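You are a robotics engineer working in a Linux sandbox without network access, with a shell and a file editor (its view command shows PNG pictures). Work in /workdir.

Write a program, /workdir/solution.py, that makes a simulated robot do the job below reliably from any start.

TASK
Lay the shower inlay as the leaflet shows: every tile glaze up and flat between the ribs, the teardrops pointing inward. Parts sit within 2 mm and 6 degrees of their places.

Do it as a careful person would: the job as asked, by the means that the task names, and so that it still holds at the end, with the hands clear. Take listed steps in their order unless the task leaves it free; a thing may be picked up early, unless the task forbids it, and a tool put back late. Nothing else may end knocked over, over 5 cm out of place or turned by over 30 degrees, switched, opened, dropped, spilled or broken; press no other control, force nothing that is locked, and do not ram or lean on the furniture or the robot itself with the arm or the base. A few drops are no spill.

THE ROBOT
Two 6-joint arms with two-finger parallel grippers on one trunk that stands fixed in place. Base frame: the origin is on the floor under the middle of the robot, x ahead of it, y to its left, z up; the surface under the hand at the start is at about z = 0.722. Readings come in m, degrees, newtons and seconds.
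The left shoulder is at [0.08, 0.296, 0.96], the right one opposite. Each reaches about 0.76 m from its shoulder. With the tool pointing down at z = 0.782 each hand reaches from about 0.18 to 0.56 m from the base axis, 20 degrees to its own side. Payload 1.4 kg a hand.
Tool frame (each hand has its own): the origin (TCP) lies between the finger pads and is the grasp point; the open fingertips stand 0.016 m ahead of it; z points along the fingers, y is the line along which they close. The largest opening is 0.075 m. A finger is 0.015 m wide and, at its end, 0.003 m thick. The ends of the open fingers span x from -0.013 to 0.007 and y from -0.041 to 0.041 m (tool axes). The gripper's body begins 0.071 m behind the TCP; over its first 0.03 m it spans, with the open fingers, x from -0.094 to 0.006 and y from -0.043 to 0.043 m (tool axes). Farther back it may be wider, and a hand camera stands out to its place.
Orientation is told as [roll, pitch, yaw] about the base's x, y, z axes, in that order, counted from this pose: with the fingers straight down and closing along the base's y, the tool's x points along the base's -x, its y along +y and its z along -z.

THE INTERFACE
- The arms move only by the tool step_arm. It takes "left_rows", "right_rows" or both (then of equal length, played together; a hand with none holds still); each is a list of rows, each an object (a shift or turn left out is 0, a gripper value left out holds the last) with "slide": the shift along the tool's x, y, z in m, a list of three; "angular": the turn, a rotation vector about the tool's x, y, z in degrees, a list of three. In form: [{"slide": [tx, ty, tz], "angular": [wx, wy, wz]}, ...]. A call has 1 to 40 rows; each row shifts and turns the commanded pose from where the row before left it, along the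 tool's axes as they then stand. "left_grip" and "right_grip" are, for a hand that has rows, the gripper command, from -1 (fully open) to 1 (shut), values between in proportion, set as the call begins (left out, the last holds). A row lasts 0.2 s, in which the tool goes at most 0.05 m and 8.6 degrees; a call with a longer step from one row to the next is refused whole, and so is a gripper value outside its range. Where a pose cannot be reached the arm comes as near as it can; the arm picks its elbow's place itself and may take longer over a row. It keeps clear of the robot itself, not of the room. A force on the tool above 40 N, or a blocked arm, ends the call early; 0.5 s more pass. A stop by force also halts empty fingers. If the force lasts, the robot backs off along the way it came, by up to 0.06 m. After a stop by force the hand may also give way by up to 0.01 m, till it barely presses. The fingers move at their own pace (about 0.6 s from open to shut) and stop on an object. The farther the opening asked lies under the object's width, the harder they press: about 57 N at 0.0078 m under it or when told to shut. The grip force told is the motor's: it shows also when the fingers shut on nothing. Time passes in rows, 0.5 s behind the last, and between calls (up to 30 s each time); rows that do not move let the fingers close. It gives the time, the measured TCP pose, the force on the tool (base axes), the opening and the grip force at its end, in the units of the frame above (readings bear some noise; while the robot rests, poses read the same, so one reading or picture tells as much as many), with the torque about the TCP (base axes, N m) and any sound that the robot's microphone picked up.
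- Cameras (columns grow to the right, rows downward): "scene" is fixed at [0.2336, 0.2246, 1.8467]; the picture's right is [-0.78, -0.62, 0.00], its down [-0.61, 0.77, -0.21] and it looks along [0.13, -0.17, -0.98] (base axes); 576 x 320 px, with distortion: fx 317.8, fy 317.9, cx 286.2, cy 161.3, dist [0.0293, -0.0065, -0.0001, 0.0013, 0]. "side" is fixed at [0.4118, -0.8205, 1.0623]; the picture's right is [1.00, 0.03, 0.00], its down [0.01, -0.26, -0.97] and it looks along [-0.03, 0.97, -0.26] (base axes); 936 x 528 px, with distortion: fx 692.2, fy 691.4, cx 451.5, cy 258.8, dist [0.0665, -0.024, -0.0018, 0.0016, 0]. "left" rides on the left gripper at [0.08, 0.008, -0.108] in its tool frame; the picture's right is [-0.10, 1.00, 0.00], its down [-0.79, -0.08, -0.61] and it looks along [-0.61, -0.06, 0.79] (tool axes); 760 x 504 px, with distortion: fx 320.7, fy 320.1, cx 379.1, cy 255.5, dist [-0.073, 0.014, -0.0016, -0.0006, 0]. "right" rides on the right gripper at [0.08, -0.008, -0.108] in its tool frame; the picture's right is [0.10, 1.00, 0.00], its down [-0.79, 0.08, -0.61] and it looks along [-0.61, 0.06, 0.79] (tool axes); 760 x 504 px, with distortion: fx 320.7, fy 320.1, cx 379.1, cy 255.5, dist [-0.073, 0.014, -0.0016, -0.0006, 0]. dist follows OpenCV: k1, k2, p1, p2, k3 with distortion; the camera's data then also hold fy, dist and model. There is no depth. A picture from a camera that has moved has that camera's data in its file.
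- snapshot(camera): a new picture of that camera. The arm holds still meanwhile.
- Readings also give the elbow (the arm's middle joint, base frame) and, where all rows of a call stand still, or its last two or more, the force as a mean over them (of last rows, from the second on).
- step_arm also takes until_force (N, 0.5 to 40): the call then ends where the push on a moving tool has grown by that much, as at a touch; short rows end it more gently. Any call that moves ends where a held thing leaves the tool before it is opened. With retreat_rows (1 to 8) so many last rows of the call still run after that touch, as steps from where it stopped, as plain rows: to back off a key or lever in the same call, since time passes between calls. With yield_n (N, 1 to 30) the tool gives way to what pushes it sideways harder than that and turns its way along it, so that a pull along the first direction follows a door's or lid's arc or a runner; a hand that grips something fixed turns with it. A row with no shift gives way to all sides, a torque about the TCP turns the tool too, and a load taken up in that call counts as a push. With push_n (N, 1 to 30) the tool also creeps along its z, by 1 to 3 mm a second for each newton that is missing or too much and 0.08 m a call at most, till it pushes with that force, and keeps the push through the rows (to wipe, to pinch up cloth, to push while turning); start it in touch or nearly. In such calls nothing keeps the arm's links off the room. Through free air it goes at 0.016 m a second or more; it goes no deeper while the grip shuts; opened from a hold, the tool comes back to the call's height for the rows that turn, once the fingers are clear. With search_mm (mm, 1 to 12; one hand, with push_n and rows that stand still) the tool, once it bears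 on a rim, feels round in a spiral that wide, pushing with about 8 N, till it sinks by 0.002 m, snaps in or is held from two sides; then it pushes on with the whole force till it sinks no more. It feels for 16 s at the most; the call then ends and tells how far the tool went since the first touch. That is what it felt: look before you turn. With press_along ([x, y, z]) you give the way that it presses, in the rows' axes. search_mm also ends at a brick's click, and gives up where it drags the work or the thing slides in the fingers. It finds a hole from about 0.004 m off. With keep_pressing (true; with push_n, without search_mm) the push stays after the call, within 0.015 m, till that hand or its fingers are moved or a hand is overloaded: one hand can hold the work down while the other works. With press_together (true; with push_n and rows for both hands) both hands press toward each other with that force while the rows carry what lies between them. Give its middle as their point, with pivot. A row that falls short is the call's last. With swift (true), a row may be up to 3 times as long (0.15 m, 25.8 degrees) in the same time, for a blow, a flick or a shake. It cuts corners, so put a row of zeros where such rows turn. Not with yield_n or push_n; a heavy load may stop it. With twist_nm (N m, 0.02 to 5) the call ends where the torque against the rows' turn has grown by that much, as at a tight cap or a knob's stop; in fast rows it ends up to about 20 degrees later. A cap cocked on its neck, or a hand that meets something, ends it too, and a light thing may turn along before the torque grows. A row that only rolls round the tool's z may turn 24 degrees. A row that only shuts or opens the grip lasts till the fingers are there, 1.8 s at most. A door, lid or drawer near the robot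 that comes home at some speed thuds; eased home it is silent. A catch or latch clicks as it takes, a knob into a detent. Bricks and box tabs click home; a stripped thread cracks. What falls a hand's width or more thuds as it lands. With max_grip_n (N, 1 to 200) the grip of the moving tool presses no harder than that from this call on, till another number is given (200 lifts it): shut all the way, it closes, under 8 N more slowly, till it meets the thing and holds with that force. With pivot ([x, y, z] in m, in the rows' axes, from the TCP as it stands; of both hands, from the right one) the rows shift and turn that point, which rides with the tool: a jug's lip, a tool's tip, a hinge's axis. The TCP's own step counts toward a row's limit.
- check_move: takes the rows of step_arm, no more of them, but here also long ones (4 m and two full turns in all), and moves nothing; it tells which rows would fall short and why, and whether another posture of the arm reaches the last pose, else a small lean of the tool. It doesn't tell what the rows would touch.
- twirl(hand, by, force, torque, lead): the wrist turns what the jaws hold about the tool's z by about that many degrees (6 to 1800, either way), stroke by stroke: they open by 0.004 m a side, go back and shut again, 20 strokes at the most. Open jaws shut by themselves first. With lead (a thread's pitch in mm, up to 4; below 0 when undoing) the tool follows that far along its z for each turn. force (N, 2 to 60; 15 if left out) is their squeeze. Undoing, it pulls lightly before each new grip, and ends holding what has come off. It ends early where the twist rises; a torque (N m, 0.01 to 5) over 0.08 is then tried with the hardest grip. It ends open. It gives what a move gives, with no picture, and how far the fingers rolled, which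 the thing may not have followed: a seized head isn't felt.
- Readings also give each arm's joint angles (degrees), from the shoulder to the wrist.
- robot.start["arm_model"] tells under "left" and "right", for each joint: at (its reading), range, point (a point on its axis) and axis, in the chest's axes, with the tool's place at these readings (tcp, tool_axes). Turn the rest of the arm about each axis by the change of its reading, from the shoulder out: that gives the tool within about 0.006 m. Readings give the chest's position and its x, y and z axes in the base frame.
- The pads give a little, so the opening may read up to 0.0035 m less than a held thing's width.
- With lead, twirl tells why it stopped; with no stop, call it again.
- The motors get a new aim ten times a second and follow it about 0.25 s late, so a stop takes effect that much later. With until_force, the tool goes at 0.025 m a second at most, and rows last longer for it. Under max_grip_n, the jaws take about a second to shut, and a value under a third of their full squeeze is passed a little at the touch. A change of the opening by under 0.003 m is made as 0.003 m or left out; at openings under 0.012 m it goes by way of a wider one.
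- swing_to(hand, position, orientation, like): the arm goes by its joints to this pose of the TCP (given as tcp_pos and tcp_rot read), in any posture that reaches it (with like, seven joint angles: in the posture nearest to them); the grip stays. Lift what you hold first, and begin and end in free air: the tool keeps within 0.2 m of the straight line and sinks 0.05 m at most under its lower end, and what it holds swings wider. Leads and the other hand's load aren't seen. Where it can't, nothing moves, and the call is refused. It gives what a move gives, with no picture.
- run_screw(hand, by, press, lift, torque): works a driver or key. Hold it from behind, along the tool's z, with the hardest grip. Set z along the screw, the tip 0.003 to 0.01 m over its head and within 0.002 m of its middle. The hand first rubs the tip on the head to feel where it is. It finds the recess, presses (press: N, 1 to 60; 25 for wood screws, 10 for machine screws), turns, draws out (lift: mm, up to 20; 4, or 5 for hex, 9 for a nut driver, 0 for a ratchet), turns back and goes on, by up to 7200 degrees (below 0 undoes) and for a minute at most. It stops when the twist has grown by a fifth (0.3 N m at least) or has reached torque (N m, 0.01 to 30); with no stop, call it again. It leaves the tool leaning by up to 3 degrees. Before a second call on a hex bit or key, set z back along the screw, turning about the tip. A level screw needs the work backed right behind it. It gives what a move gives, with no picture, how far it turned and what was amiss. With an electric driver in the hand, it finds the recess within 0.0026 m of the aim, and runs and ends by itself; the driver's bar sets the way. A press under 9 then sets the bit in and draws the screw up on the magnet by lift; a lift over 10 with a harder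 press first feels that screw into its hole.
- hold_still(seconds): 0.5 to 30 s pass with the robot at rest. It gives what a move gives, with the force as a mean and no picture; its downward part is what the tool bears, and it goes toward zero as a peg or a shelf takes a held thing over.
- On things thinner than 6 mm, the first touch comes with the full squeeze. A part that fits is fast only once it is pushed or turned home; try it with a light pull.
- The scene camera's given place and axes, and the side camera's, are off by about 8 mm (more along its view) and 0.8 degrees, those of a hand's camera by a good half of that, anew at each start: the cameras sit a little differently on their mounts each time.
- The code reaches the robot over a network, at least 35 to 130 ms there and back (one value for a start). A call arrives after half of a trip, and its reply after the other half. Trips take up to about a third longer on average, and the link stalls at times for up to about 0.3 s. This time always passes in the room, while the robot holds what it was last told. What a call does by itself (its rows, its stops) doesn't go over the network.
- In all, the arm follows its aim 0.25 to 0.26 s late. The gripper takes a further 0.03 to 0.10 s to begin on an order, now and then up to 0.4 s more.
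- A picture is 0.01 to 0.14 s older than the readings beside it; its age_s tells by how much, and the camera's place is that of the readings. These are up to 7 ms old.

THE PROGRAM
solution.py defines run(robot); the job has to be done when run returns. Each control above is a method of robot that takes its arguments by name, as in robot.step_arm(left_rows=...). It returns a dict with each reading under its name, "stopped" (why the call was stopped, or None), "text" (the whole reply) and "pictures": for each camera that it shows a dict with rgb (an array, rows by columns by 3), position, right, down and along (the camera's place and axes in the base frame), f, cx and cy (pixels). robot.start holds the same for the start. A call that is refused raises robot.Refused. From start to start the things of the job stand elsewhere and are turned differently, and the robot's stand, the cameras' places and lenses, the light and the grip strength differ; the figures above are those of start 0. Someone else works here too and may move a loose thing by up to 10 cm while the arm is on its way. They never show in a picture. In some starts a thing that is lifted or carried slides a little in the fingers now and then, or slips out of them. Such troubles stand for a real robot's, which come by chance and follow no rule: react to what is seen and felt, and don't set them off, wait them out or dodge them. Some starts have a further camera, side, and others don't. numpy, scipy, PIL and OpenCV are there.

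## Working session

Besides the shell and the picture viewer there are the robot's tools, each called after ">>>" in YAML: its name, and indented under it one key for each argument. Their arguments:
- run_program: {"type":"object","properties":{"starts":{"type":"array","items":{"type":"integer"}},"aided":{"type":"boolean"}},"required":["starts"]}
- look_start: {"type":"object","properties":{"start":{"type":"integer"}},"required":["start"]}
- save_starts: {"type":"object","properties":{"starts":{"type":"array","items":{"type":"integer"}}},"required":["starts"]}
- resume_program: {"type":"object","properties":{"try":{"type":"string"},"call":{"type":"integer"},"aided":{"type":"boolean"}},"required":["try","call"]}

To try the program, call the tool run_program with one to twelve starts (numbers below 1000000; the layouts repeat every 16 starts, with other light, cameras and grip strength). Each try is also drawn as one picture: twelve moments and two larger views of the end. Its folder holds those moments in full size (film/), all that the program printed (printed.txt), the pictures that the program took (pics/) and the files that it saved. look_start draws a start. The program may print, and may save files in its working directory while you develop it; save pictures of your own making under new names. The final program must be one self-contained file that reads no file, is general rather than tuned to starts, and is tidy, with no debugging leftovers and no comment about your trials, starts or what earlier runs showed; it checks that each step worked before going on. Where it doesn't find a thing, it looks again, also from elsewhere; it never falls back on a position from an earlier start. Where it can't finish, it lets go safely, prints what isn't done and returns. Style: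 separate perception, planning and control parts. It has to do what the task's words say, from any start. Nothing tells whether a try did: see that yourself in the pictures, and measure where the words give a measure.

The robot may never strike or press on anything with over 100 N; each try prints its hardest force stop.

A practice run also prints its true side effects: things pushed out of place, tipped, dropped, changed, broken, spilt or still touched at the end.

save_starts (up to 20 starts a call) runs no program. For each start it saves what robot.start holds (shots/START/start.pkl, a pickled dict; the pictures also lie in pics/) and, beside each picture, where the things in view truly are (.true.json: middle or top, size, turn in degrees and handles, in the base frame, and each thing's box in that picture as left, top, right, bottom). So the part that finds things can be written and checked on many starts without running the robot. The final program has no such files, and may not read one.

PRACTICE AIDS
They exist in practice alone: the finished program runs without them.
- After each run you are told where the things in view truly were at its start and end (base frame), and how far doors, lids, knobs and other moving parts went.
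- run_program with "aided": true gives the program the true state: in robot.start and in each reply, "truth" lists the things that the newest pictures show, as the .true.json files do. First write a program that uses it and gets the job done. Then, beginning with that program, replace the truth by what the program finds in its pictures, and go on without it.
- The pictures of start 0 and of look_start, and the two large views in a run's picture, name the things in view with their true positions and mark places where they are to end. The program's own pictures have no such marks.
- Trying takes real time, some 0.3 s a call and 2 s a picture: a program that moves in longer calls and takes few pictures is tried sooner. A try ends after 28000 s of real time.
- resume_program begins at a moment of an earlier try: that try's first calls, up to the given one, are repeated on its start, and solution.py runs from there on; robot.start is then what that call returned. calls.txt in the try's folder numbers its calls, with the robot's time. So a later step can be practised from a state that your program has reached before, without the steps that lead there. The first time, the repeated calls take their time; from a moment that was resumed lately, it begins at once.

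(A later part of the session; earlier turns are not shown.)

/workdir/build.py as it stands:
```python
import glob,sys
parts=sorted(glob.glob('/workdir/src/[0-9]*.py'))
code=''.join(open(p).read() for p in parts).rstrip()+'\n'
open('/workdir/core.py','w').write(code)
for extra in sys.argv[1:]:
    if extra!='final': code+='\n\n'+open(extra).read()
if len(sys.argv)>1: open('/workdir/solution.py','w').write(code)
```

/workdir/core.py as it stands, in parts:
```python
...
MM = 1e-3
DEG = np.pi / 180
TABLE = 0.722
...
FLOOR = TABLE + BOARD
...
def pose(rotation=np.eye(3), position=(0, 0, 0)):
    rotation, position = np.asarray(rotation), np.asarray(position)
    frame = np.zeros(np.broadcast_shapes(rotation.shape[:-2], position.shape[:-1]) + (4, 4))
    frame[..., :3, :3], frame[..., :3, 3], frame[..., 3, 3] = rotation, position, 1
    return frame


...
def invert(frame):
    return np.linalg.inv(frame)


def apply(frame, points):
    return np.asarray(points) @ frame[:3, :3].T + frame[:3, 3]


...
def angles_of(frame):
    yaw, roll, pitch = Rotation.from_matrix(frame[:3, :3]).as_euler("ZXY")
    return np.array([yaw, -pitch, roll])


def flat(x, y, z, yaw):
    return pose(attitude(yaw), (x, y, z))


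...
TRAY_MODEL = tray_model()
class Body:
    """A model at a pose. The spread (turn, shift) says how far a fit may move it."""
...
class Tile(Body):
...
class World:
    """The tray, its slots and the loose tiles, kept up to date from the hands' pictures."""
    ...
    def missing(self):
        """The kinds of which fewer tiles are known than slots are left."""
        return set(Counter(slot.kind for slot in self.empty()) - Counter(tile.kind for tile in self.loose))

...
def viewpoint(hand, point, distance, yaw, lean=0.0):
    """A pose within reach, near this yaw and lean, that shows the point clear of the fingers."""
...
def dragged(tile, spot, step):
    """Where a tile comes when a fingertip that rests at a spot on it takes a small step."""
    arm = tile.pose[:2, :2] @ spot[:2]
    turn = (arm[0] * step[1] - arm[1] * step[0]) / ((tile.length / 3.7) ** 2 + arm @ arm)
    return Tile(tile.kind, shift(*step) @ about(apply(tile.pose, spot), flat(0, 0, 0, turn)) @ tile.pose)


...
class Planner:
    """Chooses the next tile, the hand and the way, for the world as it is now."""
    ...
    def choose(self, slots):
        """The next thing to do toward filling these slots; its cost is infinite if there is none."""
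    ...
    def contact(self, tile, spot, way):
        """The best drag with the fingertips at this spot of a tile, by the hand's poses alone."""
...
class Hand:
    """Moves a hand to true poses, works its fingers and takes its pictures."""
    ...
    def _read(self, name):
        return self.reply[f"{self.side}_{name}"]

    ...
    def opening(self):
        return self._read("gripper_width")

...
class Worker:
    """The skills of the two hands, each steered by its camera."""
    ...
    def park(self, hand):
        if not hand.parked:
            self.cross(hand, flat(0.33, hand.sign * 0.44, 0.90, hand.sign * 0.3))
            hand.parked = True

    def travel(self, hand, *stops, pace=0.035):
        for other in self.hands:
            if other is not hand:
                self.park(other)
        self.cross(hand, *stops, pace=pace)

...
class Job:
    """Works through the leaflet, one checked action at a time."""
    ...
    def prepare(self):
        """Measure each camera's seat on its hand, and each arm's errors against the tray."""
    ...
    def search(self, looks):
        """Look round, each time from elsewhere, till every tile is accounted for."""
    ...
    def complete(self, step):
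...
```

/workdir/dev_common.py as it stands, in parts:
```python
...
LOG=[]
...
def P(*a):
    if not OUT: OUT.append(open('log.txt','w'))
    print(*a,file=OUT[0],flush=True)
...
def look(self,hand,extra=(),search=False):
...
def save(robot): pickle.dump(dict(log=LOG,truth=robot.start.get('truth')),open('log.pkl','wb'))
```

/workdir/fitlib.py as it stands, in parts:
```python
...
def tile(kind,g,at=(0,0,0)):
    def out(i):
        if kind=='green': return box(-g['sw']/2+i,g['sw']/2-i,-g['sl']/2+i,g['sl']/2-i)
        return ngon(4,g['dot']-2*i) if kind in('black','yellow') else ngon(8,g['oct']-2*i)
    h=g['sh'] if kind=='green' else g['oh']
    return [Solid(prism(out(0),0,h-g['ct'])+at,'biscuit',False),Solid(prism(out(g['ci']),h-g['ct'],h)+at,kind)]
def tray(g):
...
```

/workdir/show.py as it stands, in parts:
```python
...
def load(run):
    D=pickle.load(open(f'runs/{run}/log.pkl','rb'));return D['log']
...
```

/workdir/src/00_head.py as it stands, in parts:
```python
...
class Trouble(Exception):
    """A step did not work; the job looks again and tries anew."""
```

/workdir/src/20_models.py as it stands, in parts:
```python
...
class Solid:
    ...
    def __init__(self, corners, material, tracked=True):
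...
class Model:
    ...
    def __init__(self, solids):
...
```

View /workdir/runs/008_start0/film.png

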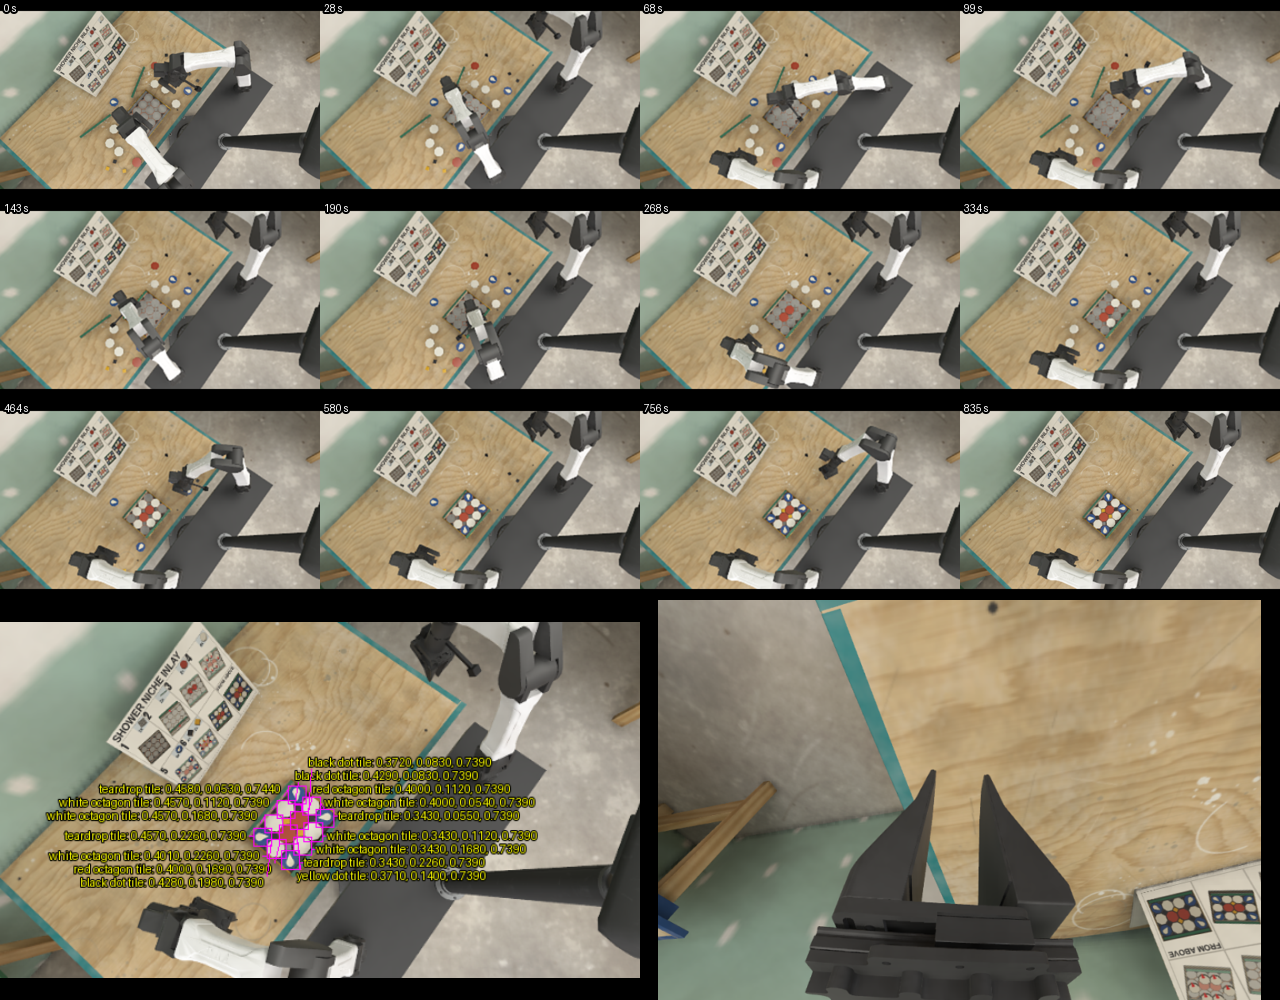

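```bash
cd /workdir && cat > w1.py <<'EOF'
from core import *
import pickle,time,sys
np.set_printoptions(suppress=True,linewidth=200,precision=2)
class R: pass
def mk(st=0):
    r=R();r.start=pickle.load(open(f'shots/{st}/start.pkl','rb'));return [Hand(r,s) for s in('left','right')]
def ang(T): return angles_of(T)/DEG
L0="""green 0.58 0.02 -71
blue 0.61 0.22 -149
green 0.6 0.4 -103
black 0.36 0.48 25
yellow 0.37 0.54 19
yellow 0.28 0.49 47
blue 0.3 0.32 90
white 0.38 0.43 -2
white 0.5 0.35 2
white 0.46 0.42 11
red 0.26 0.41 31
black 0.35 -0.24 -20
black 0.28 -0.24 7
red 0.56 -0.14 1
black 0.55 -0.25 41
blue 0.29 -0.14 15
blue 0.41 -0.14 -172
white 0.4 -0.06 1
white 0.48 -0.04 -1
white 0.29 -0.02 11"""
def simulate(W,H,verbose=True):
    PL=Planner(W,H);tt=0
    for step in W.steps:
        n=0
        while not all(s.filled for s in step) and n<12:
            n+=1;t0=time.time();p=PL.choose([s for s in step if not s.filled]);dt=time.time()-t0;tt+=dt
            if not np.isfinite(p.cost): print('NO PLAN',[str(s) for s in step if not s.filled],[t.pose[:2,3] for t in W.loose if t.kind==step[0].kind],round(dt,1));break
            if isinstance(p,Drag):
                spot=apply(invert(p.tile.pose),p.contact[:3,3]);t=p.tile
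                for k in range(10): t=dragged(t,spot,p.way/10)
                print('  drag',p.tile.kind,p.hand.side,f'{p.cost:.2f}',p.tile.pose[:2,3],ang(p.tile.pose)[0].round(),'spot',spot/MM,'att',ang(p.contact),'way',p.way/MM,'->',t.pose[:2,3],ang(t.pose)[0].round(),f'{dt:.1f}s')
                W.loose.remove(p.tile);W.loose.append(t)
            else:
                if verbose or p.cost>3 or not p.slot or p.tile.shape=='strip': print('  take',p.tile.kind,p.hand.side,f'{p.cost:.2f}',p.tile.pose[:2,3],'grasp',ang(p.grasp),(p.grasp[:3,3]/MM).round(1),round(p.opening/MM,1),'slot' if p.slot else 'TABLE',p.goal[:2,3],f'{dt:.1f}s')
                W.loose.remove(p.tile)
                if p.slot: p.slot.filled=True
                else: W.loose.append(Tile(p.tile.kind,p.goal))
    print('total',round(tt,1))
if __name__=='__main__':
    H=mk();W=World();W.tray=Body(TRAY_MODEL,flat(.4,.14,FLOOR,0))
    for l in L0.split('\n'):
        k,x,y,a=l.split();W.loose.append(Tile(k,flat(float(x),float(y),TABLE,float(a)*DEG)))
    simulate(W,H)
EOF
python build.py && python w1.py
```

```text
  take green left 1.44 [0.6 0.4] grasp [ -0. -15.   0.] [-52.7   0.    9.2] 28.0 slot [0.31 0.14] 0.2s
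  take green left 1.68 [0.58 0.02] grasp [ 0. 15.  8.] [-47.4   0.2   8.1] 28.0 slot [0.49 0.14] 0.1s
  take red left 0.28 [0.26 0.41] grasp [ -0. -10.   0.] [-5.6  0.   5. ] 67.0 slot [0.4  0.17] 0.1s
  take red right 1.12 [ 0.56 -0.14] grasp [45. 15.  0.] [-1.3 -1.3  5. ] 67.0 slot [0.4  0.11] 0.0s
  take white left 0.36 [0.38 0.43] grasp [ -0. -10.   0.] [-5.6  0.   5. ] 67.0 slot [0.34 0.17] 0.3s
  take white left 0.44 [ 0.29 -0.02] grasp [-90. -10.   0.] [0.  5.6 5. ] 67.0 slot [0.4  0.23] 0.3s
  take white right 0.50 [ 0.48 -0.04] grasp [135. -10.   0.] [ 4. -4.  5.] 67.0 slot [0.4  0.05] 0.2s
  take white left 0.50 [0.46 0.42] grasp [-0. -5.  0.] [-5.  0.  5.] 67.0 slot [0.46 0.17] 0.1s
  take white left 0.50 [0.5  0.35] grasp [-0. -5.  0.] [-5.  0.  5.] 67.0 slot [0.46 0.11] 0.1s
  take white right 0.54 [ 0.4  -0.06] grasp [-45.  -0.   0.] [-3.1  3.1  5. ] 67.0 slot [0.34 0.11] 0.1s
  take blue right 0.43 [ 0.29 -0.14] grasp [-45.  -5.  -0.] [-3.5  3.5  5. ] 67.0 slot [0.34 0.05] 0.2s
  take blue left 0.83 [0.3  0.32] grasp [-0. -0.  0.] [-4.3  0.   5. ] 67.0 slot [0.34 0.23] 0.1s
  take blue right 1.17 [ 0.41 -0.14] grasp [-90.  15.   0.] [0.  1.8 5. ] 67.0 slot [0.46 0.05] 0.1s
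  take blue left 1.55 [0.61 0.22] grasp [180.  20.   0.] [ 1.3 -0.   5. ] 67.0 slot [0.46 0.23] 0.0s
  take yellow left 0.30 [0.28 0.49] grasp [ -0. -10.   0.] [-5.6  0.   5. ] 33.8 slot [0.37 0.14] 0.2s
  take black right 0.36 [ 0.28 -0.24] grasp [-90. -10.   0.] [0.  5.6 5. ] 33.8 slot [0.37 0.08] 0.2s
  take black left 0.42 [0.36 0.48] grasp [ -0. -10.   0.] [-5.6  0.   5. ] 33.8 slot [0.43 0.2 ] 0.1s
  take yellow left 0.49 [0.37 0.54] grasp [ -0. -10.   0.] [-5.6  0.   5. ] 33.8 slot [0.43 0.14] 0.1s
  take black right 1.19 [ 0.55 -0.25] grasp [-0. 15.  0.] [-1.8  0.   5. ] 33.8 slot [0.43 0.08] 0.1s
  take black right 1.96 [ 0.35 -0.24] grasp [90. 25.  0.] [-0.  -0.8  5. ] 33.8 slot [0.37 0.2 ] 0.0s
total 2.5
```

```bash
cd /workdir && cat >> dev_common.py <<'EOF'
_choose=Planner.choose
def choose(self,slots):
    t0=time.process_time();p=_choose(self,slots);dt=time.process_time()-t0
    if not np.isfinite(p.cost): P('NO PLAN',[str(s) for s in slots],[(t.kind,t.pose[:2,3]) for t in self.world.loose if t.kind in [s.kind for s in slots]],f'{dt:.1f}s')
    elif isinstance(p,Drag): P('PLAN drag',p.tile.kind,p.hand.side,f'{p.cost:.2f}',p.tile.pose[:3,3]/MM,ang(p.tile.pose),'spot',apply(invert(p.tile.pose),p.contact[:3,3])/MM,'att',ang(p.contact),'way',p.way/MM,p.slot,f'{dt:.1f}s t',p.hand.reply['t'])
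    else: P('PLAN take',p.tile.kind,p.hand.side,f'{p.cost:.2f}',p.tile.pose[:3,3]/MM,ang(p.tile.pose),'grasp',ang(p.grasp),(p.grasp[:3,3]/MM).round(1),round(p.opening/MM,1),p.slot or p.goal[:2,3],f'{dt:.1f}s t',p.hand.reply['t'])
    return p
Planner.choose=choose
def _init(self,*a):
    Exception.__init__(self,*a);P('TROUBLE',*a)
Trouble.__init__=_init
_steer=Worker.steer
def steer(self,hand,goal,*a):
    ok=_steer(self,hand,goal,*a);e=invert(goal)@hand.load.pose
    P('  steer',ok,'z',round((goal[2,3]-FLOOR)/MM,1),'err',e[:3,3]/MM,ang(e));return ok
Worker.steer=steer
_take=Worker.take
def take(self,plan):
    _take(self,plan);h=plan.hand;P('  took',round(h.opening()/MM,1),h._read('finger_force'),'grip',h.grip[:3,3]/MM,ang(h.grip))
Worker.take=take
def report(W):
    for t in W.loose: P('LOOSE',t.kind,*(t.pose[:2,3]).round(4),round(ang(t.pose)[0],1),round(t.range,2))
    P('TRAY',*W.tray.pose[:2,3].round(4),round(ang(W.tray.pose)[0],2),'missing',W.missing(),'looks',len(LOG))
EOF
cat > dev_c.py <<'EOF'
def run2(robot):
    J=Job(robot);W=J.world;K=J.worker
    J.prepare();J.search(24);report(W)
    J.complete(W.steps[0])
    for h,s in zip(J.hands,W.steps[0]):
        for yaw,lean in ((-90,0),(-90,30),(0,30)):
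            for dy in (.06,):
                c=apply(W.tray.pose,[s.local[0,3],h.sign*dy,0])
                K.travel(h,viewpoint(h,c,.2,h.sign*yaw*DEG,lean*DEG));W.look(h)
    for h in J.hands: K.park(h)
EOF
python build.py dev_common.py dev_c.py && python -c "import solution"
```

```text
(no output)
```

>>> run_program:
  starts: [2,5,8,14]

```text
start 2: the program crashed; ended at 0 s after 0 calls; force stops 0; side effects: none; picture: runs/010_start2/film.png
truly, at the start (base frame, m): teardrop tile middle [0.315, -0.192, 0.727], turned -179.0 degrees; white octagon tile middle [0.536, -0.096, 0.727], turned 18.0 degrees; white octagon tile middle [0.398, 0.371, 0.727], turned -89.0 degrees; teardrop tile middle [0.265, 0.261, 0.727], turned 100.0 degrees; white octagon tile middle [0.272, -0.108, 0.727], turned -88.0 degrees; red octagon tile middle [0.545, -0.206, 0.727], turned -84.0 degrees; red octagon tile middle [0.285, 0.348, 0.727], turned -177.0 degrees; white octagon tile middle [0.424, -0.105, 0.727], turned -99.0 degrees; teardrop tile middle [0.472, 0.255, 0.727], turned 1.0 degrees; white octagon tile middle [0.384, 0.284, 0.727], turned -100.0 degrees; white octagon tile middle [0.529, 0.39, 0.727], turned -92.0 degrees; teardrop tile middle [0.449, -0.206, 0.727], turned -89.0 degrees; black dot tile middle [0.374, -0.23, 0.727], turned -109.0 degrees; yellow dot tile middle [0.47, 0.383, 0.727], turned -17.0 degrees; black dot tile middle [0.384, -0.287, 0.727], turned -120.0 degrees; black dot tile middle [0.459, 0.479, 0.727], turned -64.0 degrees
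truly, at the end (base frame, m): teardrop tile middle [0.315, -0.192, 0.727], turned -179.0 degrees; white octagon tile middle [0.536, -0.096, 0.727], turned 18.0 degrees; white octagon tile middle [0.398, 0.371, 0.727], turned -89.0 degrees; teardrop tile middle [0.265, 0.261, 0.727], turned 100.0 degrees; white octagon tile middle [0.272, -0.108, 0.727], turned -88.0 degrees; red octagon tile middle [0.545, -0.206, 0.727], turned -84.0 degrees; red octagon tile middle [0.285, 0.348, 0.727], turned -177.0 degrees; white octagon tile middle [0.424, -0.105, 0.727], turned -99.0 degrees; teardrop tile middle [0.472, 0.255, 0.727], turned 1.0 degrees; white octagon tile middle [0.384, 0.284, 0.727], turned -100.0 degrees; white octagon tile middle [0.529, 0.39, 0.727], turned -92.0 degrees; teardrop tile middle [0.449, -0.206, 0.727], turned -89.0 degrees; black dot tile middle [0.374, -0.23, 0.727], turned -109.0 degrees; yellow dot tile middle [0.47, 0.383, 0.727], turned -17.0 degrees; black dot tile middle [0.384, -0.287, 0.727], turned -120.0 degrees; black dot tile middle [0.459, 0.479, 0.727], turned -64.0 degrees
Traceback (most recent call last):
KeyError: 'run'

start 5: the program crashed; ended at 0 s after 0 calls; force stops 0; side effects: none; picture: runs/010_start5/film.png
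truly, at the start (base frame, m): teardrop tile middle [0.331, -0.307, 0.727], turned -155.0 degrees; white octagon tile middle [0.559, -0.183, 0.727], turned -100.0 degrees; white octagon tile middle [0.434, 0.263, 0.727], turned -83.0 degrees; teardrop tile middle [0.343, 0.17, 0.727], turned 107.0 degrees; white octagon tile middle [0.317, -0.178, 0.727], turned -87.0 degrees; red octagon tile middle [0.552, -0.31, 0.727], turned -111.0 degrees; red octagon tile middle [0.331, 0.272, 0.727], turned -78.0 degrees; white octagon tile middle [0.474, -0.187, 0.727], turned -68.0 degrees; teardrop tile middle [0.532, 0.183, 0.727], turned 169.0 degrees; white octagon tile middle [0.425, 0.185, 0.727], turned -101.0 degrees; white octagon tile middle [0.552, 0.268, 0.727], turned -95.0 degrees; teardrop tile middle [0.438, -0.275, 0.727], turned -76.0 degrees; black dot tile middle [0.44, -0.347, 0.727], turned -62.0 degrees; yellow dot tile middle [0.443, 0.374, 0.727], turned 150.0 degrees; black dot tile middle [0.411, -0.394, 0.727], turned -99.0 degrees; black dot tile middle [0.495, 0.37, 0.727], turned -27.0 degrees
truly, at the end (base frame, m): teardrop tile middle [0.331, -0.307, 0.727], turned -155.0 degrees; white octagon tile middle [0.559, -0.183, 0.727], turned -100.0 degrees; white octagon tile middle [0.434, 0.263, 0.727], turned -83.0 degrees; teardrop tile middle [0.343, 0.17, 0.727], turned 107.0 degrees; white octagon tile middle [0.317, -0.178, 0.727], turned -87.0 degrees; red octagon tile middle [0.552, -0.31, 0.727], turned -111.0 degrees; red octagon tile middle [0.331, 0.272, 0.727], turned -78.0 degrees; white octagon tile middle [0.474, -0.187, 0.727], turned -68.0 degrees; teardrop tile middle [0.532, 0.183, 0.727], turned 169.0 degrees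; white octagon tile middle [0.425, 0.185, 0.727], turned -101.0 degrees; white octagon tile middle [0.552, 0.268, 0.727], turned -95.0 degrees; teardrop tile middle [0.438, -0.275, 0.727], turned -76.0 degrees; black dot tile middle [0.44, -0.347, 0.727], turned -62.0 degrees; yellow dot tile middle [0.443, 0.374, 0.727], turned 150.0 degrees; black dot tile middle [0.411, -0.394, 0.727], turned -99.0 degrees; black dot tile middle [0.495, 0.37, 0.727], turned -27.0 degrees
Traceback (most recent call last):
KeyError: 'run'

start 8: the program crashed; ended at 0 s after 0 calls; force stops 0; side effects: none; picture: runs/010_start8/film.png
truly, at the start (base frame, m): teardrop tile middle [0.412, -0.213, 0.727], turned 6.0 degrees; white octagon tile middle [0.613, -0.099, 0.727], turned -92.0 degrees; white octagon tile middle [0.496, 0.368, 0.727], turned -78.0 degrees; teardrop tile middle [0.367, 0.28, 0.727], turned 102.0 degrees; white octagon tile middle [0.369, -0.09, 0.727], turned -81.0 degrees; red octagon tile middle [0.58, -0.184, 0.727], turned -80.0 degrees; red octagon tile middle [0.359, 0.386, 0.727], turned -100.0 degrees; white octagon tile middle [0.475, -0.076, 0.727], turned -86.0 degrees; teardrop tile middle [0.578, 0.268, 0.727], turned -152.0 degrees; white octagon tile middle [0.472, 0.281, 0.727], turned -98.0 degrees; white octagon tile middle [0.582, 0.377, 0.727], turned -121.0 degrees; teardrop tile middle [0.5, -0.194, 0.727], turned -96.0 degrees; black dot tile middle [0.531, -0.27, 0.727], turned 170.0 degrees; yellow dot tile middle [0.54, 0.497, 0.727], turned -104.0 degrees; black dot tile middle [0.35, -0.19, 0.727], turned -56.0 degrees; black dot tile middle [0.452, 0.459, 0.727], turned -131.0 degrees
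truly, at the end (base frame, m): teardrop tile middle [0.412, -0.213, 0.727], turned 6.0 degrees; white octagon tile middle [0.613, -0.099, 0.727], turned -92.0 degrees; white octagon tile middle [0.496, 0.368, 0.727], turned -78.0 degrees; teardrop tile middle [0.367, 0.28, 0.727], turned 102.0 degrees; white octagon tile middle [0.369, -0.09, 0.727], turned -81.0 degrees; red octagon tile middle [0.58, -0.184, 0.727], turned -80.0 degrees; red octagon tile middle [0.359, 0.386, 0.727], turned -100.0 degrees; white octagon tile middle [0.475, -0.076, 0.727], turned -86.0 degrees; teardrop tile middle [0.578, 0.268, 0.727], turned -152.0 degrees; white octagon tile middle [0.472, 0.281, 0.727], turned -98.0 degrees; white octagon tile middle [0.582, 0.377, 0.727], turned -121.0 degrees; teardrop tile middle [0.5, -0.194, 0.727], turned -96.0 degrees; black dot tile middle [0.531, -0.27, 0.727], turned 170.0 degrees; yellow dot tile middle [0.54, 0.497, 0.727], turned -104.0 degrees; black dot tile middle [0.35, -0.19, 0.727], turned -56.0 degrees; black dot tile middle [0.452, 0.459, 0.727], turned -131.0 degrees
Traceback (most recent call last):
KeyError: 'run'

start 14: the program crashed; ended at 0 s after 0 calls; force stops 0; side effects: none; picture: runs/010_start14/film.png
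truly, at the start (base frame, m): teardrop tile middle [0.373, -0.23, 0.727], turned 175.0 degrees; white octagon tile middle [0.593, -0.136, 0.727], turned -73.0 degrees; white octagon tile middle [0.491, 0.322, 0.727], turned -90.0 degrees; teardrop tile middle [0.385, 0.208, 0.727], turned 161.0 degrees; white octagon tile middle [0.357, -0.141, 0.727], turned -95.0 degrees; red octagon tile middle [0.61, -0.223, 0.727], turned 94.0 degrees; red octagon tile middle [0.37, 0.336, 0.727], turned -107.0 degrees; white octagon tile middle [0.458, -0.127, 0.727], turned -19.0 degrees; teardrop tile middle [0.59, 0.215, 0.727], turned 168.0 degrees; white octagon tile middle [0.473, 0.237, 0.727], turned -114.0 degrees; white octagon tile middle [0.564, 0.317, 0.727], turned -86.0 degrees; teardrop tile middle [0.507, -0.258, 0.727], turned -121.0 degrees; black dot tile middle [0.437, -0.272, 0.727], turned -121.0 degrees; yellow dot tile middle [0.486, 0.459, 0.727], turned 130.0 degrees; black dot tile middle [0.485, -0.348, 0.727], turned -121.0 degrees; black dot tile middle [0.579, 0.438, 0.727], turned -113.0 degrees
truly, at the end (base frame, m): teardrop tile middle [0.373, -0.23, 0.727], turned 175.0 degrees; white octagon tile middle [0.593, -0.136, 0.727], turned -73.0 degrees; white octagon tile middle [0.491, 0.322, 0.727], turned -90.0 degrees; teardrop tile middle [0.385, 0.208, 0.727], turned 161.0 degrees; white octagon tile middle [0.357, -0.141, 0.727], turned -95.0 degrees; red octagon tile middle [0.61, -0.223, 0.727], turned 94.0 degrees; red octagon tile middle [0.37, 0.336, 0.727], turned -107.0 degrees; white octagon tile middle [0.458, -0.127, 0.727], turned -19.0 degrees; teardrop tile middle [0.59, 0.215, 0.727], turned 168.0 degrees; white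 octagon tile middle [0.473, 0.237, 0.727], turned -114.0 degrees; white octagon tile middle [0.564, 0.317, 0.727], turned -86.0 degrees; teardrop tile middle [0.507, -0.258, 0.727], turned -121.0 degrees; black dot tile middle [0.437, -0.272, 0.727], turned -121.0 degrees; yellow dot tile middle [0.486, 0.459, 0.727], turned 130.0 degrees; black dot tile middle [0.485, -0.348, 0.727], turned -121.0 degrees; black dot tile middle [0.579, 0.438, 0.727], turned -113.0 degrees
Traceback (most recent call last):
KeyError: 'run'
```

```bash
cd /workdir && cat >> dev_common.py <<'EOF'
def run(robot):
    try: run2(robot)
    except Exception: P(traceback.format_exc())
    save(robot)
EOF
cat >> build.py <<'EOF'
if len(sys.argv)>1:
    import runpy
    print('run' in runpy.run_path('/workdir/solution.py'),len(code.split('\n')),'lines')
EOF
python build.py dev_common.py dev_c.py
```

```text
True 2014 lines
```

>>> run_program:
  starts: [2,5,8]

```text
start 2: the program ran to its end; ended at 302 s after 189 calls; force stops 0; side effects: none; picture: runs/011_start2/film.png
truly, at the start (base frame, m): teardrop tile middle [0.315, -0.192, 0.727], turned -179.0 degrees; white octagon tile middle [0.536, -0.096, 0.727], turned 18.0 degrees; white octagon tile middle [0.398, 0.371, 0.727], turned -89.0 degrees; teardrop tile middle [0.265, 0.261, 0.727], turned 100.0 degrees; white octagon tile middle [0.272, -0.108, 0.727], turned -88.0 degrees; red octagon tile middle [0.545, -0.206, 0.727], turned -84.0 degrees; red octagon tile middle [0.285, 0.348, 0.727], turned -177.0 degrees; white octagon tile middle [0.424, -0.105, 0.727], turned -99.0 degrees; teardrop tile middle [0.472, 0.255, 0.727], turned 1.0 degrees; white octagon tile middle [0.384, 0.284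, 0.727], turned -100.0 degrees; white octagon tile middle [0.529, 0.39, 0.727], turned -92.0 degrees; teardrop tile middle [0.449, -0.206, 0.727], turned -89.0 degrees; black dot tile middle [0.374, -0.23, 0.727], turned -109.0 degrees; yellow dot tile middle [0.47, 0.383, 0.727], turned -17.0 degrees; black dot tile middle [0.384, -0.287, 0.727], turned -120.0 degrees; black dot tile middle [0.459, 0.479, 0.727], turned -64.0 degrees
truly, at the end (base frame, m): teardrop tile middle [0.315, -0.192, 0.727], turned -179.0 degrees; white octagon tile middle [0.536, -0.096, 0.727], turned 18.0 degrees; white octagon tile middle [0.398, 0.371, 0.727], turned -89.0 degrees; teardrop tile middle [0.265, 0.261, 0.727], turned 100.0 degrees; white octagon tile middle [0.272, -0.108, 0.727], turned -88.0 degrees; red octagon tile middle [0.545, -0.206, 0.727], turned -84.0 degrees; red octagon tile middle [0.285, 0.348, 0.727], turned -177.0 degrees; white octagon tile middle [0.424, -0.105, 0.727], turned -99.0 degrees; teardrop tile middle [0.472, 0.255, 0.727], turned 1.0 degrees; white octagon tile middle [0.384, 0.284, 0.727], turned -100.0 degrees; white octagon tile middle [0.529, 0.39, 0.727], turned -92.0 degrees; teardrop tile middle [0.449, -0.206, 0.727], turned -89.0 degrees; black dot tile middle [0.374, -0.23, 0.727], turned -109.0 degrees; yellow dot tile middle [0.47, 0.383, 0.727], turned -17.0 degrees; black dot tile middle [0.384, -0.287, 0.727], turned -120.0 degrees; black dot tile middle [0.459, 0.479, 0.727], turned -64.0 degrees

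start 5: the program ran to its end; ended at 314 s after 273 calls; force stops 0; side effects: none; picture: runs/011_start5/film.png
truly, at the start (base frame, m): teardrop tile middle [0.331, -0.307, 0.727], turned -155.0 degrees; white octagon tile middle [0.559, -0.183, 0.727], turned -100.0 degrees; white octagon tile middle [0.434, 0.263, 0.727], turned -83.0 degrees; teardrop tile middle [0.343, 0.17, 0.727], turned 107.0 degrees; white octagon tile middle [0.317, -0.178, 0.727], turned -87.0 degrees; red octagon tile middle [0.552, -0.31, 0.727], turned -111.0 degrees; red octagon tile middle [0.331, 0.272, 0.727], turned -78.0 degrees; white octagon tile middle [0.474, -0.187, 0.727], turned -68.0 degrees; teardrop tile middle [0.532, 0.183, 0.727], turned 169.0 degrees; white octagon tile middle [0.425, 0.185, 0.727], turned -101.0 degrees; white octagon tile middle [0.552, 0.268, 0.727], turned -95.0 degrees; teardrop tile middle [0.438, -0.275, 0.727], turned -76.0 degrees; black dot tile middle [0.44, -0.347, 0.727], turned -62.0 degrees; yellow dot tile middle [0.443, 0.374, 0.727], turned 150.0 degrees; black dot tile middle [0.411, -0.394, 0.727], turned -99.0 degrees; black dot tile middle [0.495, 0.37, 0.727], turned -27.0 degrees
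truly, at the end (base frame, m): teardrop tile middle [0.331, -0.307, 0.727], turned -155.0 degrees; white octagon tile middle [0.559, -0.183, 0.727], turned -100.0 degrees; white octagon tile middle [0.434, 0.263, 0.727], turned -83.0 degrees; teardrop tile middle [0.343, 0.17, 0.727], turned 107.0 degrees; white octagon tile middle [0.317, -0.178, 0.727], turned -87.0 degrees; red octagon tile middle [0.552, -0.31, 0.727], turned -111.0 degrees; red octagon tile middle [0.331, 0.272, 0.727], turned -78.0 degrees; white octagon tile middle [0.474, -0.187, 0.727], turned -68.0 degrees; teardrop tile middle [0.532, 0.183, 0.727], turned 169.0 degrees; white octagon tile middle [0.425, 0.185, 0.727], turned -101.0 degrees; white octagon tile middle [0.552, 0.268, 0.727], turned -95.0 degrees; teardrop tile middle [0.438, -0.275, 0.727], turned -76.0 degrees; black dot tile middle [0.44, -0.347, 0.727], turned -62.0 degrees; yellow dot tile middle [0.443, 0.374, 0.727], turned 150.0 degrees; black dot tile middle [0.411, -0.394, 0.727], turned -99.0 degrees; black dot tile middle [0.495, 0.37, 0.727], turned -27.0 degrees

start 8: the program ran to its end; ended at 556 s after 255 calls; force stops 0; side effects: none; picture: runs/011_start8/film.png
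truly, at the start (base frame, m): teardrop tile middle [0.412, -0.213, 0.727], turned 6.0 degrees; white octagon tile middle [0.613, -0.099, 0.727], turned -92.0 degrees; white octagon tile middle [0.496, 0.368, 0.727], turned -78.0 degrees; teardrop tile middle [0.367, 0.28, 0.727], turned 102.0 degrees; white octagon tile middle [0.369, -0.09, 0.727], turned -81.0 degrees; red octagon tile middle [0.58, -0.184, 0.727], turned -80.0 degrees; red octagon tile middle [0.359, 0.386, 0.727], turned -100.0 degrees; white octagon tile middle [0.475, -0.076, 0.727], turned -86.0 degrees; teardrop tile middle [0.578, 0.268, 0.727], turned -152.0 degrees; white octagon tile middle [0.472, 0.281, 0.727], turned -98.0 degrees; white octagon tile middle [0.582, 0.377, 0.727], turned -121.0 degrees; teardrop tile middle [0.5, -0.194, 0.727], turned -96.0 degrees; black dot tile middle [0.531, -0.27, 0.727], turned 170.0 degrees; yellow dot tile middle [0.54, 0.497, 0.727], turned -104.0 degrees; black dot tile middle [0.35, -0.19, 0.727], turned -56.0 degrees; black dot tile middle [0.452, 0.459, 0.727], turned -131.0 degrees
truly, at the end (base frame, m): teardrop tile middle [0.412, -0.213, 0.727], turned 6.0 degrees; white octagon tile middle [0.613, -0.099, 0.727], turned -92.0 degrees; white octagon tile middle [0.496, 0.368, 0.727], turned -78.0 degrees; teardrop tile middle [0.367, 0.28, 0.727], turned 102.0 degrees; white octagon tile middle [0.369, -0.09, 0.727], turned -81.0 degrees; red octagon tile middle [0.58, -0.184, 0.727], turned -80.0 degrees; red octagon tile middle [0.359, 0.386, 0.727], turned -100.0 degrees; white octagon tile middle [0.475, -0.076, 0.727], turned -86.0 degrees; teardrop tile middle [0.578, 0.268, 0.727], turned -152.0 degrees; white octagon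 tile middle [0.472, 0.281, 0.727], turned -98.0 degrees; white octagon tile middle [0.582, 0.377, 0.727], turned -121.0 degrees; teardrop tile middle [0.5, -0.194, 0.727], turned -96.0 degrees; black dot tile middle [0.531, -0.27, 0.727], turned 170.0 degrees; yellow dot tile middle [0.54, 0.497, 0.727], turned -104.0 degrees; black dot tile middle [0.35, -0.19, 0.727], turned -56.0 degrees; black dot tile middle [0.452, 0.459, 0.727], turned -131.0 degrees
```

```bash
cd /workdir && for s in 2 5 8; do echo "== $s"; grep -v -E '^\s+(#|adjust)|^LOOSE' runs/011_start$s/log.txt | cut -c1-230 | head -70; done
```

```text
== 2
TRAY 0.399 0.1008 -2.82 missing set() looks 21
PLAN take green left 1.16 [582.56 202.72 722.  ] [67.59 -0.    0.  ] grasp [180.  -5.   8.] [51.3 -0.2  8.1] 28.0 green tile at (94, 0) mm in the tray 0.2s t 163.3
  took 13.4 43.6 grip [51.58  0.   -5.5 ] [-180.     -5.1    -0.01]
  steer True z 20.9 err [ 0.02 -0.48  0.14] [ 0.14 -0.02 -0.25]
  steer True z 13.4 err [ 0.13 -0.2   0.72] [ 0.19  0.12 -0.23]
  steer True z 12.9 err [-0.5   0.17  0.8 ] [-0.01  0.24 -0.11]
  steer False z 2.0 err [ 0.51 -0.81  3.82] [-0.34  0.38 -0.57]
  steer True z 20.9 err [0.24 0.37 1.46] [-0.21  0.12  0.1 ]
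  steer True z 13.4 err [ 0.33 -0.71  0.92] [0.24 0.22 0.07]
  steer True z 12.9 err [-0.45  0.32 -0.15] [-0.03  0.24  0.27]
  steer True z 2.0 err [ 0.44 -0.85  3.87] [ 0.02 -0.36 -0.28]
PLAN take green right 3.42 [ 621.5  -189.61  722.  ] [85.82 -0.    0.  ] grasp [ -0.  -0. -21.] [-50.6  -0.7   7.3] 28.0 green tile at (-94, 0) mm in the tray 0.1s t 147.3
  took 13.4 45.1 grip [ 53.6    0.   -12.52] [-0.01  0.24 -0.26]
  steer True z 20.9 err [ 0.14  0.36 -0.39] [ 0.08  0.   -0.1 ]
  steer True z 13.4 err [-0.45  0.25 -0.33] [-0.08  0.1  -0.11]
  steer True z 12.9 err [-0.36  0.52  0.1 ] [ 0.25  0.73 -0.08]
  steer True z 2.0 err [ 0.57 -0.98 -0.11] [-0.17 -0.32  0.39]
== 5
TRAY 0.4532 -0.0227 -1.45 missing set() looks 11
PLAN take green left 2.41 [688.3  221.81 722.  ] [-60.34  -0.     0.  ] grasp [ 0. 25.  8.] [-46.1   0.2   8.1] 28.0 green tile at (-94, 0) mm in the tray 0.1s t 94.5
  took 13.5 40.8 grip [ 40.67   0.   -25.92] [ -0.01 -24.85   0.01]
  steer True z 20.9 err [-0.12  0.21  0.64] [-0.11 -0.18  0.09]
  steer True z 13.4 err [0.21 0.69 1.24] [-0.12 -0.16  0.1 ]
  steer True z 12.9 err [0.14 0.27 2.64] [0.01 0.38 0.48]
  steer False z 2.0 err [-2.4   1.16  2.66] [ 0.47 -0.52 -0.14]
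  steer True z 20.9 err [0.4  0.41 0.72] [-0.02  0.33 -0.46]
  steer True z 13.4 err [-0.23 -0.72  1.96] [-0.04  0.32 -0.44]
  steer False z 12.9 err [-2.79 -2.58 -1.25] [-0.41 -3.95 -0.25]
  steer True z 20.9 err [ 0.36 -0.5   1.09] [-0.33 -0.56 -0.02]
  steer True z 13.4 err [-0.99 -0.05  0.65] [-0.67 -0.44  0.19]
  steer False z 12.9 err [-1.34 -0.65 -2.38] [-0.18 -0.77  0.44]
PLAN drag green right 5.00 [ 744.33 -311.2   722.  ] [-99.21  -0.     0.  ] spot [54.87  2.06 17.44] att [-95.53  -0.    40.  ] way [-90.   0.] None 3.8s t 80.3
PLAN take green right 2.82 [ 677.96 -312.48  722.  ] [55.34 -0.    0.  ] grasp [-0. 30. -8.] [-60.5  -0.2   8.1] 28.0 green tile at (94, 0) mm in the tray 0.1s t 205.8
  took 13.2 43.1 grip [ 47.96   0.   -40.66] [  0.01 -30.07  -0.01]
  steer True z 20.9 err [ 0.58 -0.29  1.4 ] [ 0.19  0.21 -0.16]
  steer True z 13.4 err [-1.07  0.62  0.33] [ 0.13  0.2  -0.24]
  steer True z 12.9 err [-0.78 -0.35 -0.04] [-0.24 -0.06 -0.12]
  steer False z 2.0 err [ 9.   -1.65  8.93] [0.54 2.21 0.07]
  steer False z 20.9 err [ 1.13  0.95 -1.43] [ 0.12 -0.05  0.29]
  steer False z 20.9 err [ 3.02  1.11 -0.11] [0.09 1.29 0.44]
== 8
TRAY 0.5059 0.0699 -1.82 missing set() looks 6
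PLAN take green right 4.66 [ 688.09 -102.78  722.  ] [-102.21   -0.      0.  ] grasp [180.  40. -15.] [59.4  0.6  7.1] 28.0 green tile at (-94, 0) mm in the tray 0.1s t 69.8
  took 13.4 50.6 grip [ 38.23   0.   -45.66] [-179.94   40.39    0.07]
  steer True z 20.9 err [-0.3   0.29  0.33] [-0.11  0.54  0.35]
  steer False z 13.4 err [ 2.17  1.58 -1.69] [-0.04 -1.66  0.14]
  steer False z 20.9 err [ 0.9  -2.45 -1.88] [ 0.67  0.73 -0.14]
  steer False z 20.9 err [-1.11 -0.86  0.82] [-0.06 -2.12 -0.09]
PLAN drag green left 4.68 [725.65 152.43 722.  ] [86.87 -0.    0.  ] spot [55.42 -2.3  17.05] att [ 97.11   0.   -30.  ] way [-77.94  45.  ] None 4.4s t 66.0
NO PLAN ['green tile at (94, 0) mm in the tray'] [] 0.0s
TROUBLE no tile can be had
NO PLAN ['green tile at (94, 0) mm in the tray'] [] 0.0s
TROUBLE no tile can be had
PLAN drag green left 4.98 [695.45 153.63 722.  ] [86.85 -0.    0.  ] spot [ 0.21 -2.33 17.05] att [-87.97   0.    30.  ] way [-60.62  35.  ] None 6.1s t 273.6
TROUBLE the tile is not where it was
NO PLAN ['green tile at (94, 0) mm in the tray'] [] 0.0s
TROUBLE no tile can be had
NO PLAN ['green tile at (94, 0) mm in the tray'] [] 0.0s
TROUBLE no tile can be had
NO PLAN ['green tile at (94, 0) mm in the tray'] [] 0.0s
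TROUBLE no tile can be had
NO PLAN ['green tile at (94, 0) mm in the tray'] [] 0.0s
TROUBLE no tile can be had
NO PLAN ['green tile at (94, 0) mm in the tray'] [] 0.0s
TROUBLE no tile can be had
```

```bash
cd /workdir && for s in 2 5 8; do grep -c '#' runs/011_start$s/log.txt; done; sed -n '/^PLAN take green left 1.16/,/^PLAN take green right/p' runs/011_start2/log.txt | cut -c1-200 | head -90
```

```text
80
124
101
PLAN take green left 1.16 [582.56 202.72 722.  ] [67.59 -0.    0.  ] grasp [180.  -5.   8.] [51.3 -0.2  8.1] 28.0 green tile at (94, 0) mm in the tray 0.2s t 163.3
  #21 l sure11 d[ 0.03 -0.02  0.06 -0.06  0.33  0.47] z53.3 loose 20
  #22 l sure11 d[ 0.02 -0.18  0.04  0.39  0.57  1.89] z23.9
    adjust [ -0.1    0.15   0.07   0.81  -0.21 -15.77] lag [-0.5  -0.39  1.62] F [-2.   0.4  0. ]
  #23 l sure11 d[ 0.07 -0.05  0.06  0.36  0.62  0.19] z9.1
  took 13.4 43.6 grip [51.58  0.   -5.5 ] [-180.     -5.1    -0.01]
  #24 l sure11 d[ 0.11  0.04 -0.35 -1.45 -2.19 -0.03] z49.5 load 0.92/115 g[50.51 -0.28 -5.44][-179.8    -4.93   -0.27] w13.4
    adjust [ 0.   -0.    0.32  1.65  1.03 -9.27] lag [ 0.24 -0.48  0.24] F [-0.2  0.3 -0.7]
  #25 l sure11 d[ 0.07  0.09 -0.03 -0.42 -0.15 -0.47] z40.0 load 0.92/116 g[50.51 -0.28 -5.5 ][-179.78   -5.04   -0.27] w13.4
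    adjust [-0.    0.   -0.01  0.2   0.62  0.  ] lag [ 0.42 -0.11  0.14] F [-1.4  0.6 -0.2]
  #26 l sure11 d[ 0.   -0.01 -0.1   0.05 -0.36  0.07] z40.0 load 0.94/116 g[50.54 -0.29 -5.49][-179.79   -5.17   -0.28] w13.4
  steer True z 20.9 err [ 0.02 -0.48  0.14] [ 0.14 -0.02 -0.25]
  #27 l sure11 d[ 0.01  0.   -0.    0.   -0.01 -0.01] z40.0 load 0.98/115 g[50.5  -0.29 -5.49][-179.79   -5.18   -0.27] w13.4
    adjust [ 0.   -0.   -0.11 -0.14 -0.04 -7.24] lag [ 0.56 -0.07  0.68] F [-0.3 -0.6 -1.1]
  #28 l sure11 d[ 0.03  0.03 -0.03 -0.45 -0.03 -0.34] z33.1 load 0.94/115 g[50.52 -0.26 -5.54][-179.75   -5.03   -0.24] w13.4
  steer True z 13.4 err [ 0.13 -0.2   0.72] [ 0.19  0.12 -0.23]
  #29 l sure11 d[ 0. -0. -0. -0.  0. -0.] z33.1 load 0.91/116 g[50.53 -0.27 -5.53][-179.75   -5.07   -0.25] w13.4
    adjust [ 0.   -0.   -0.14  0.8   3.11  0.  ] lag [-0.08 -0.16 -0.1 ] F [ 0.6 -0.2 -0.5]
  #30 l sure11 d[-0.03  0.01 -0.05 -0.29 -0.93 -0.26] z32.1 load 0.97/117 g[50.35 -0.29 -5.51][-179.75   -5.06   -0.27] w13.4
    adjust [-0.    0.   -0.25  0.56  0.29  0.  ] lag [-0.14 -0.64 -0.  ] F [-1.8  0.9 -0.7]
  #31 l sure11 d[-0.01 -0.02 -0.05  0.02 -0.03  0.31] z32.7 load 0.98/117 g[50.17 -0.29 -5.46][-179.76   -4.98   -0.29] w13.4
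  steer True z 12.9 err [-0.5   0.17  0.8 ] [-0.01  0.24 -0.11]
  #32 l sure11 d[-0.   -0.01 -0.    0.    0.    0.02] z32.7 load 0.98/117 g[50.21 -0.28 -5.48][-179.75   -5.04   -0.27] w13.4
    adjust [ 3.63 -0.05 -0.01  0.11 -0.37 -8.03] lag [ 1.08 -0.27  3.21] F [-2.2  1.2  2.9]
  #33 l sure11 d[ 0.07  0.04 -0.21 -0.46 -0.94  0.32] z28.1 load 0.86/110 g[50.25 -0.29 -5.45][-179.82   -4.59   -0.29] w13.4
    adjust [ 0.   -0.    0.23 -0.81 -0.35 -3.77] lag [ 1.61 -0.01  6.47] F [ 1.2 -2.6 10.5]
  #34 l sure11 d[ 0.03 -0.06 -0.02  0.12 -0.01  0.38] z27.9 load 0.87/108 g[50.25 -0.29 -5.42][-179.83   -4.56   -0.29] w13.4
  steer False z 2.0 err [ 0.51 -0.81  3.82] [-0.34  0.38 -0.57]
  #35 l sure11 d[-0.01  0.07  0.07 -0.31  0.36 -1.64] z38.4 load 0.91/78 g[50.35 -0.25 -5.56][-179.79   -4.99   -0.24] w13.4
    adjust [-3.78  0.45  0.17 -2.51 -2.9   1.32] lag [-0.58 -0.54 -1.48] F [ 3.2 -1.3 -1.7]
  #36 l sure11 d[ 0.07  0.09 -0.16 -0.8  -1.04 -0.18] z40.7 load 0.91/115 g[50.42 -0.28 -5.49][-179.75   -5.02   -0.27] w13.4
    adjust [-0.    0.   -0.03  0.95  0.28  0.  ] lag [ 0.29 -0.8  -0.  ] F [ 0.7  0.1 -2. ]
  #37 l sure11 d[-0.03 -0.02 -0.09 -0.03 -0.62  0.22] z42.5 load 0.96/113 g[50.5  -0.27 -5.45][-179.77   -5.05   -0.26] w13.4
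    adjust [-0.    0.    0.22 -0.51  0.65  0.  ] lag [ 0.06 -0.55 -1.3 ] F [ 1.5 -1.1 -0.9]
  #38 l sure11 d[ 0.06  0.06 -0.05 -0.26  0.13  0.15] z41.3 load 0.89/117 g[50.52 -0.29 -5.49][-179.75   -5.09   -0.27] w13.4
  steer True z 20.9 err [0.24 0.37 1.46] [-0.21  0.12  0.1 ]
  #39 l sure11 d[ 0.01 -0.   -0.    0.   -0.01  0.  ] z41.3 load 0.92/117 g[50.51 -0.31 -5.48][-179.77   -5.12   -0.3 ] w13.4
    adjust [ 0.   -0.    0.17  0.23 -0.25 -8.5 ] lag [ 0.38 -0.47  0.3 ] F [-1.3  0.9 -0.6]
  #40 l sure11 d[ 0.    0.01  0.04  0.05  0.15 -0.03] z34.4 load 0.91/116 g[50.52 -0.27 -5.5 ][-179.72   -5.01   -0.26] w13.4
    adjust [-0.    0.   -0.14 -0.38 -0.32 -1.36] lag [ 0.46 -0.76  0.77] F [ 0.4 -0.1 -1.1]
  #41 l sure11 d[-0.01 -0.05  0.03  0.25  0.46 -0.18] z33.3 load 0.92/116 g[50.58 -0.3  -5.49][-179.74   -5.03   -0.29] w13.4
  steer True z 13.4 err [ 0.33 -0.71  0.92] [0.24 0.22 0.07]
  #42 l sure11 d[-0.   -0.    0.   -0.    0.01  0.  ] z33.3 load 0.90/117 g[50.56 -0.31 -5.48][-179.74   -5.02   -0.29] w13.4
    adjust [ 0.    0.   -0.16  0.46  2.91  0.  ] lag [-0.3  -1.43 -0.92] F [ 1.7 -0.4 -2. ]
  #43 l sure11 d[-0.02  0.09 -0.14 -0.55 -0.78 -0.28] z31.4 load 0.92/118 g[49.59 -0.26 -5.54][-179.7    -5.22   -0.25] w13.4
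    adjust [ 0.   -0.    0.02  0.91  0.32  0.  ] lag [-0.12 -0.78 -0.53] F [-0.6 -0.4 -1.4]
  #44 l sure11 d[ 0.04 -0.02 -0.05 -0.29 -0.48 -0.07] z31.8 load 0.95/117 g[50.29 -0.27 -5.48][-179.72   -5.05   -0.26] w13.4
  steer True z 12.9 err [-0.45  0.32 -0.15] [-0.03  0.24  0.27]
  #45 l sure11 d[ 0.01 -0.01 -0.    0.   -0.    0.03] z31.8 load 0.97/115 g[50.31 -0.27 -5.48][-179.71   -5.     -0.26] w13.4
    adjust [ 3.5  -0.31  0.03  0.16 -0.36 -7.24] lag [ 0.37 -0.45  2.38] F [-3.6  2.7  1.3]
  #46 l sure11 d[ 0.02 -0.05 -0.07 -0.02 -0.53  0.63] z28.2 load 0.82/111 g[50.34 -0.22 -5.6 ][-179.77   -5.07   -0.21] w13.4
    adjust [-0.   -0.   -0.02 -0.64 -0.39 -3.84] lag [ 0.81 -0.76  5.92] F [ 1.1 -0.9  7.2]
  #47 l sure11 d[ 0.02 -0.01 -0.03  0.17  0.47  0.18] z28.1 load 0.80/110 g[50.37 -0.22 -5.6 ][-179.75   -5.19   -0.2 ] w13.4
  steer True z 2.0 err [ 0.44 -0.85  3.87] [ 0.02 -0.36 -0.28]
PLAN take green right 3.42 [ 621.5  -189.61  722.  ] [85.82 -0.    0.  ] grasp [ -0.  -0. -21.] [-50.6  -0.7   7.3] 28.0 green tile at (-94, 0) mm in the tray 0.1s t 147.3
```

```bash
cd /workdir && python show.py 011_start2 34,47,74,75,76,78 fn
```

```text
(no output)
```

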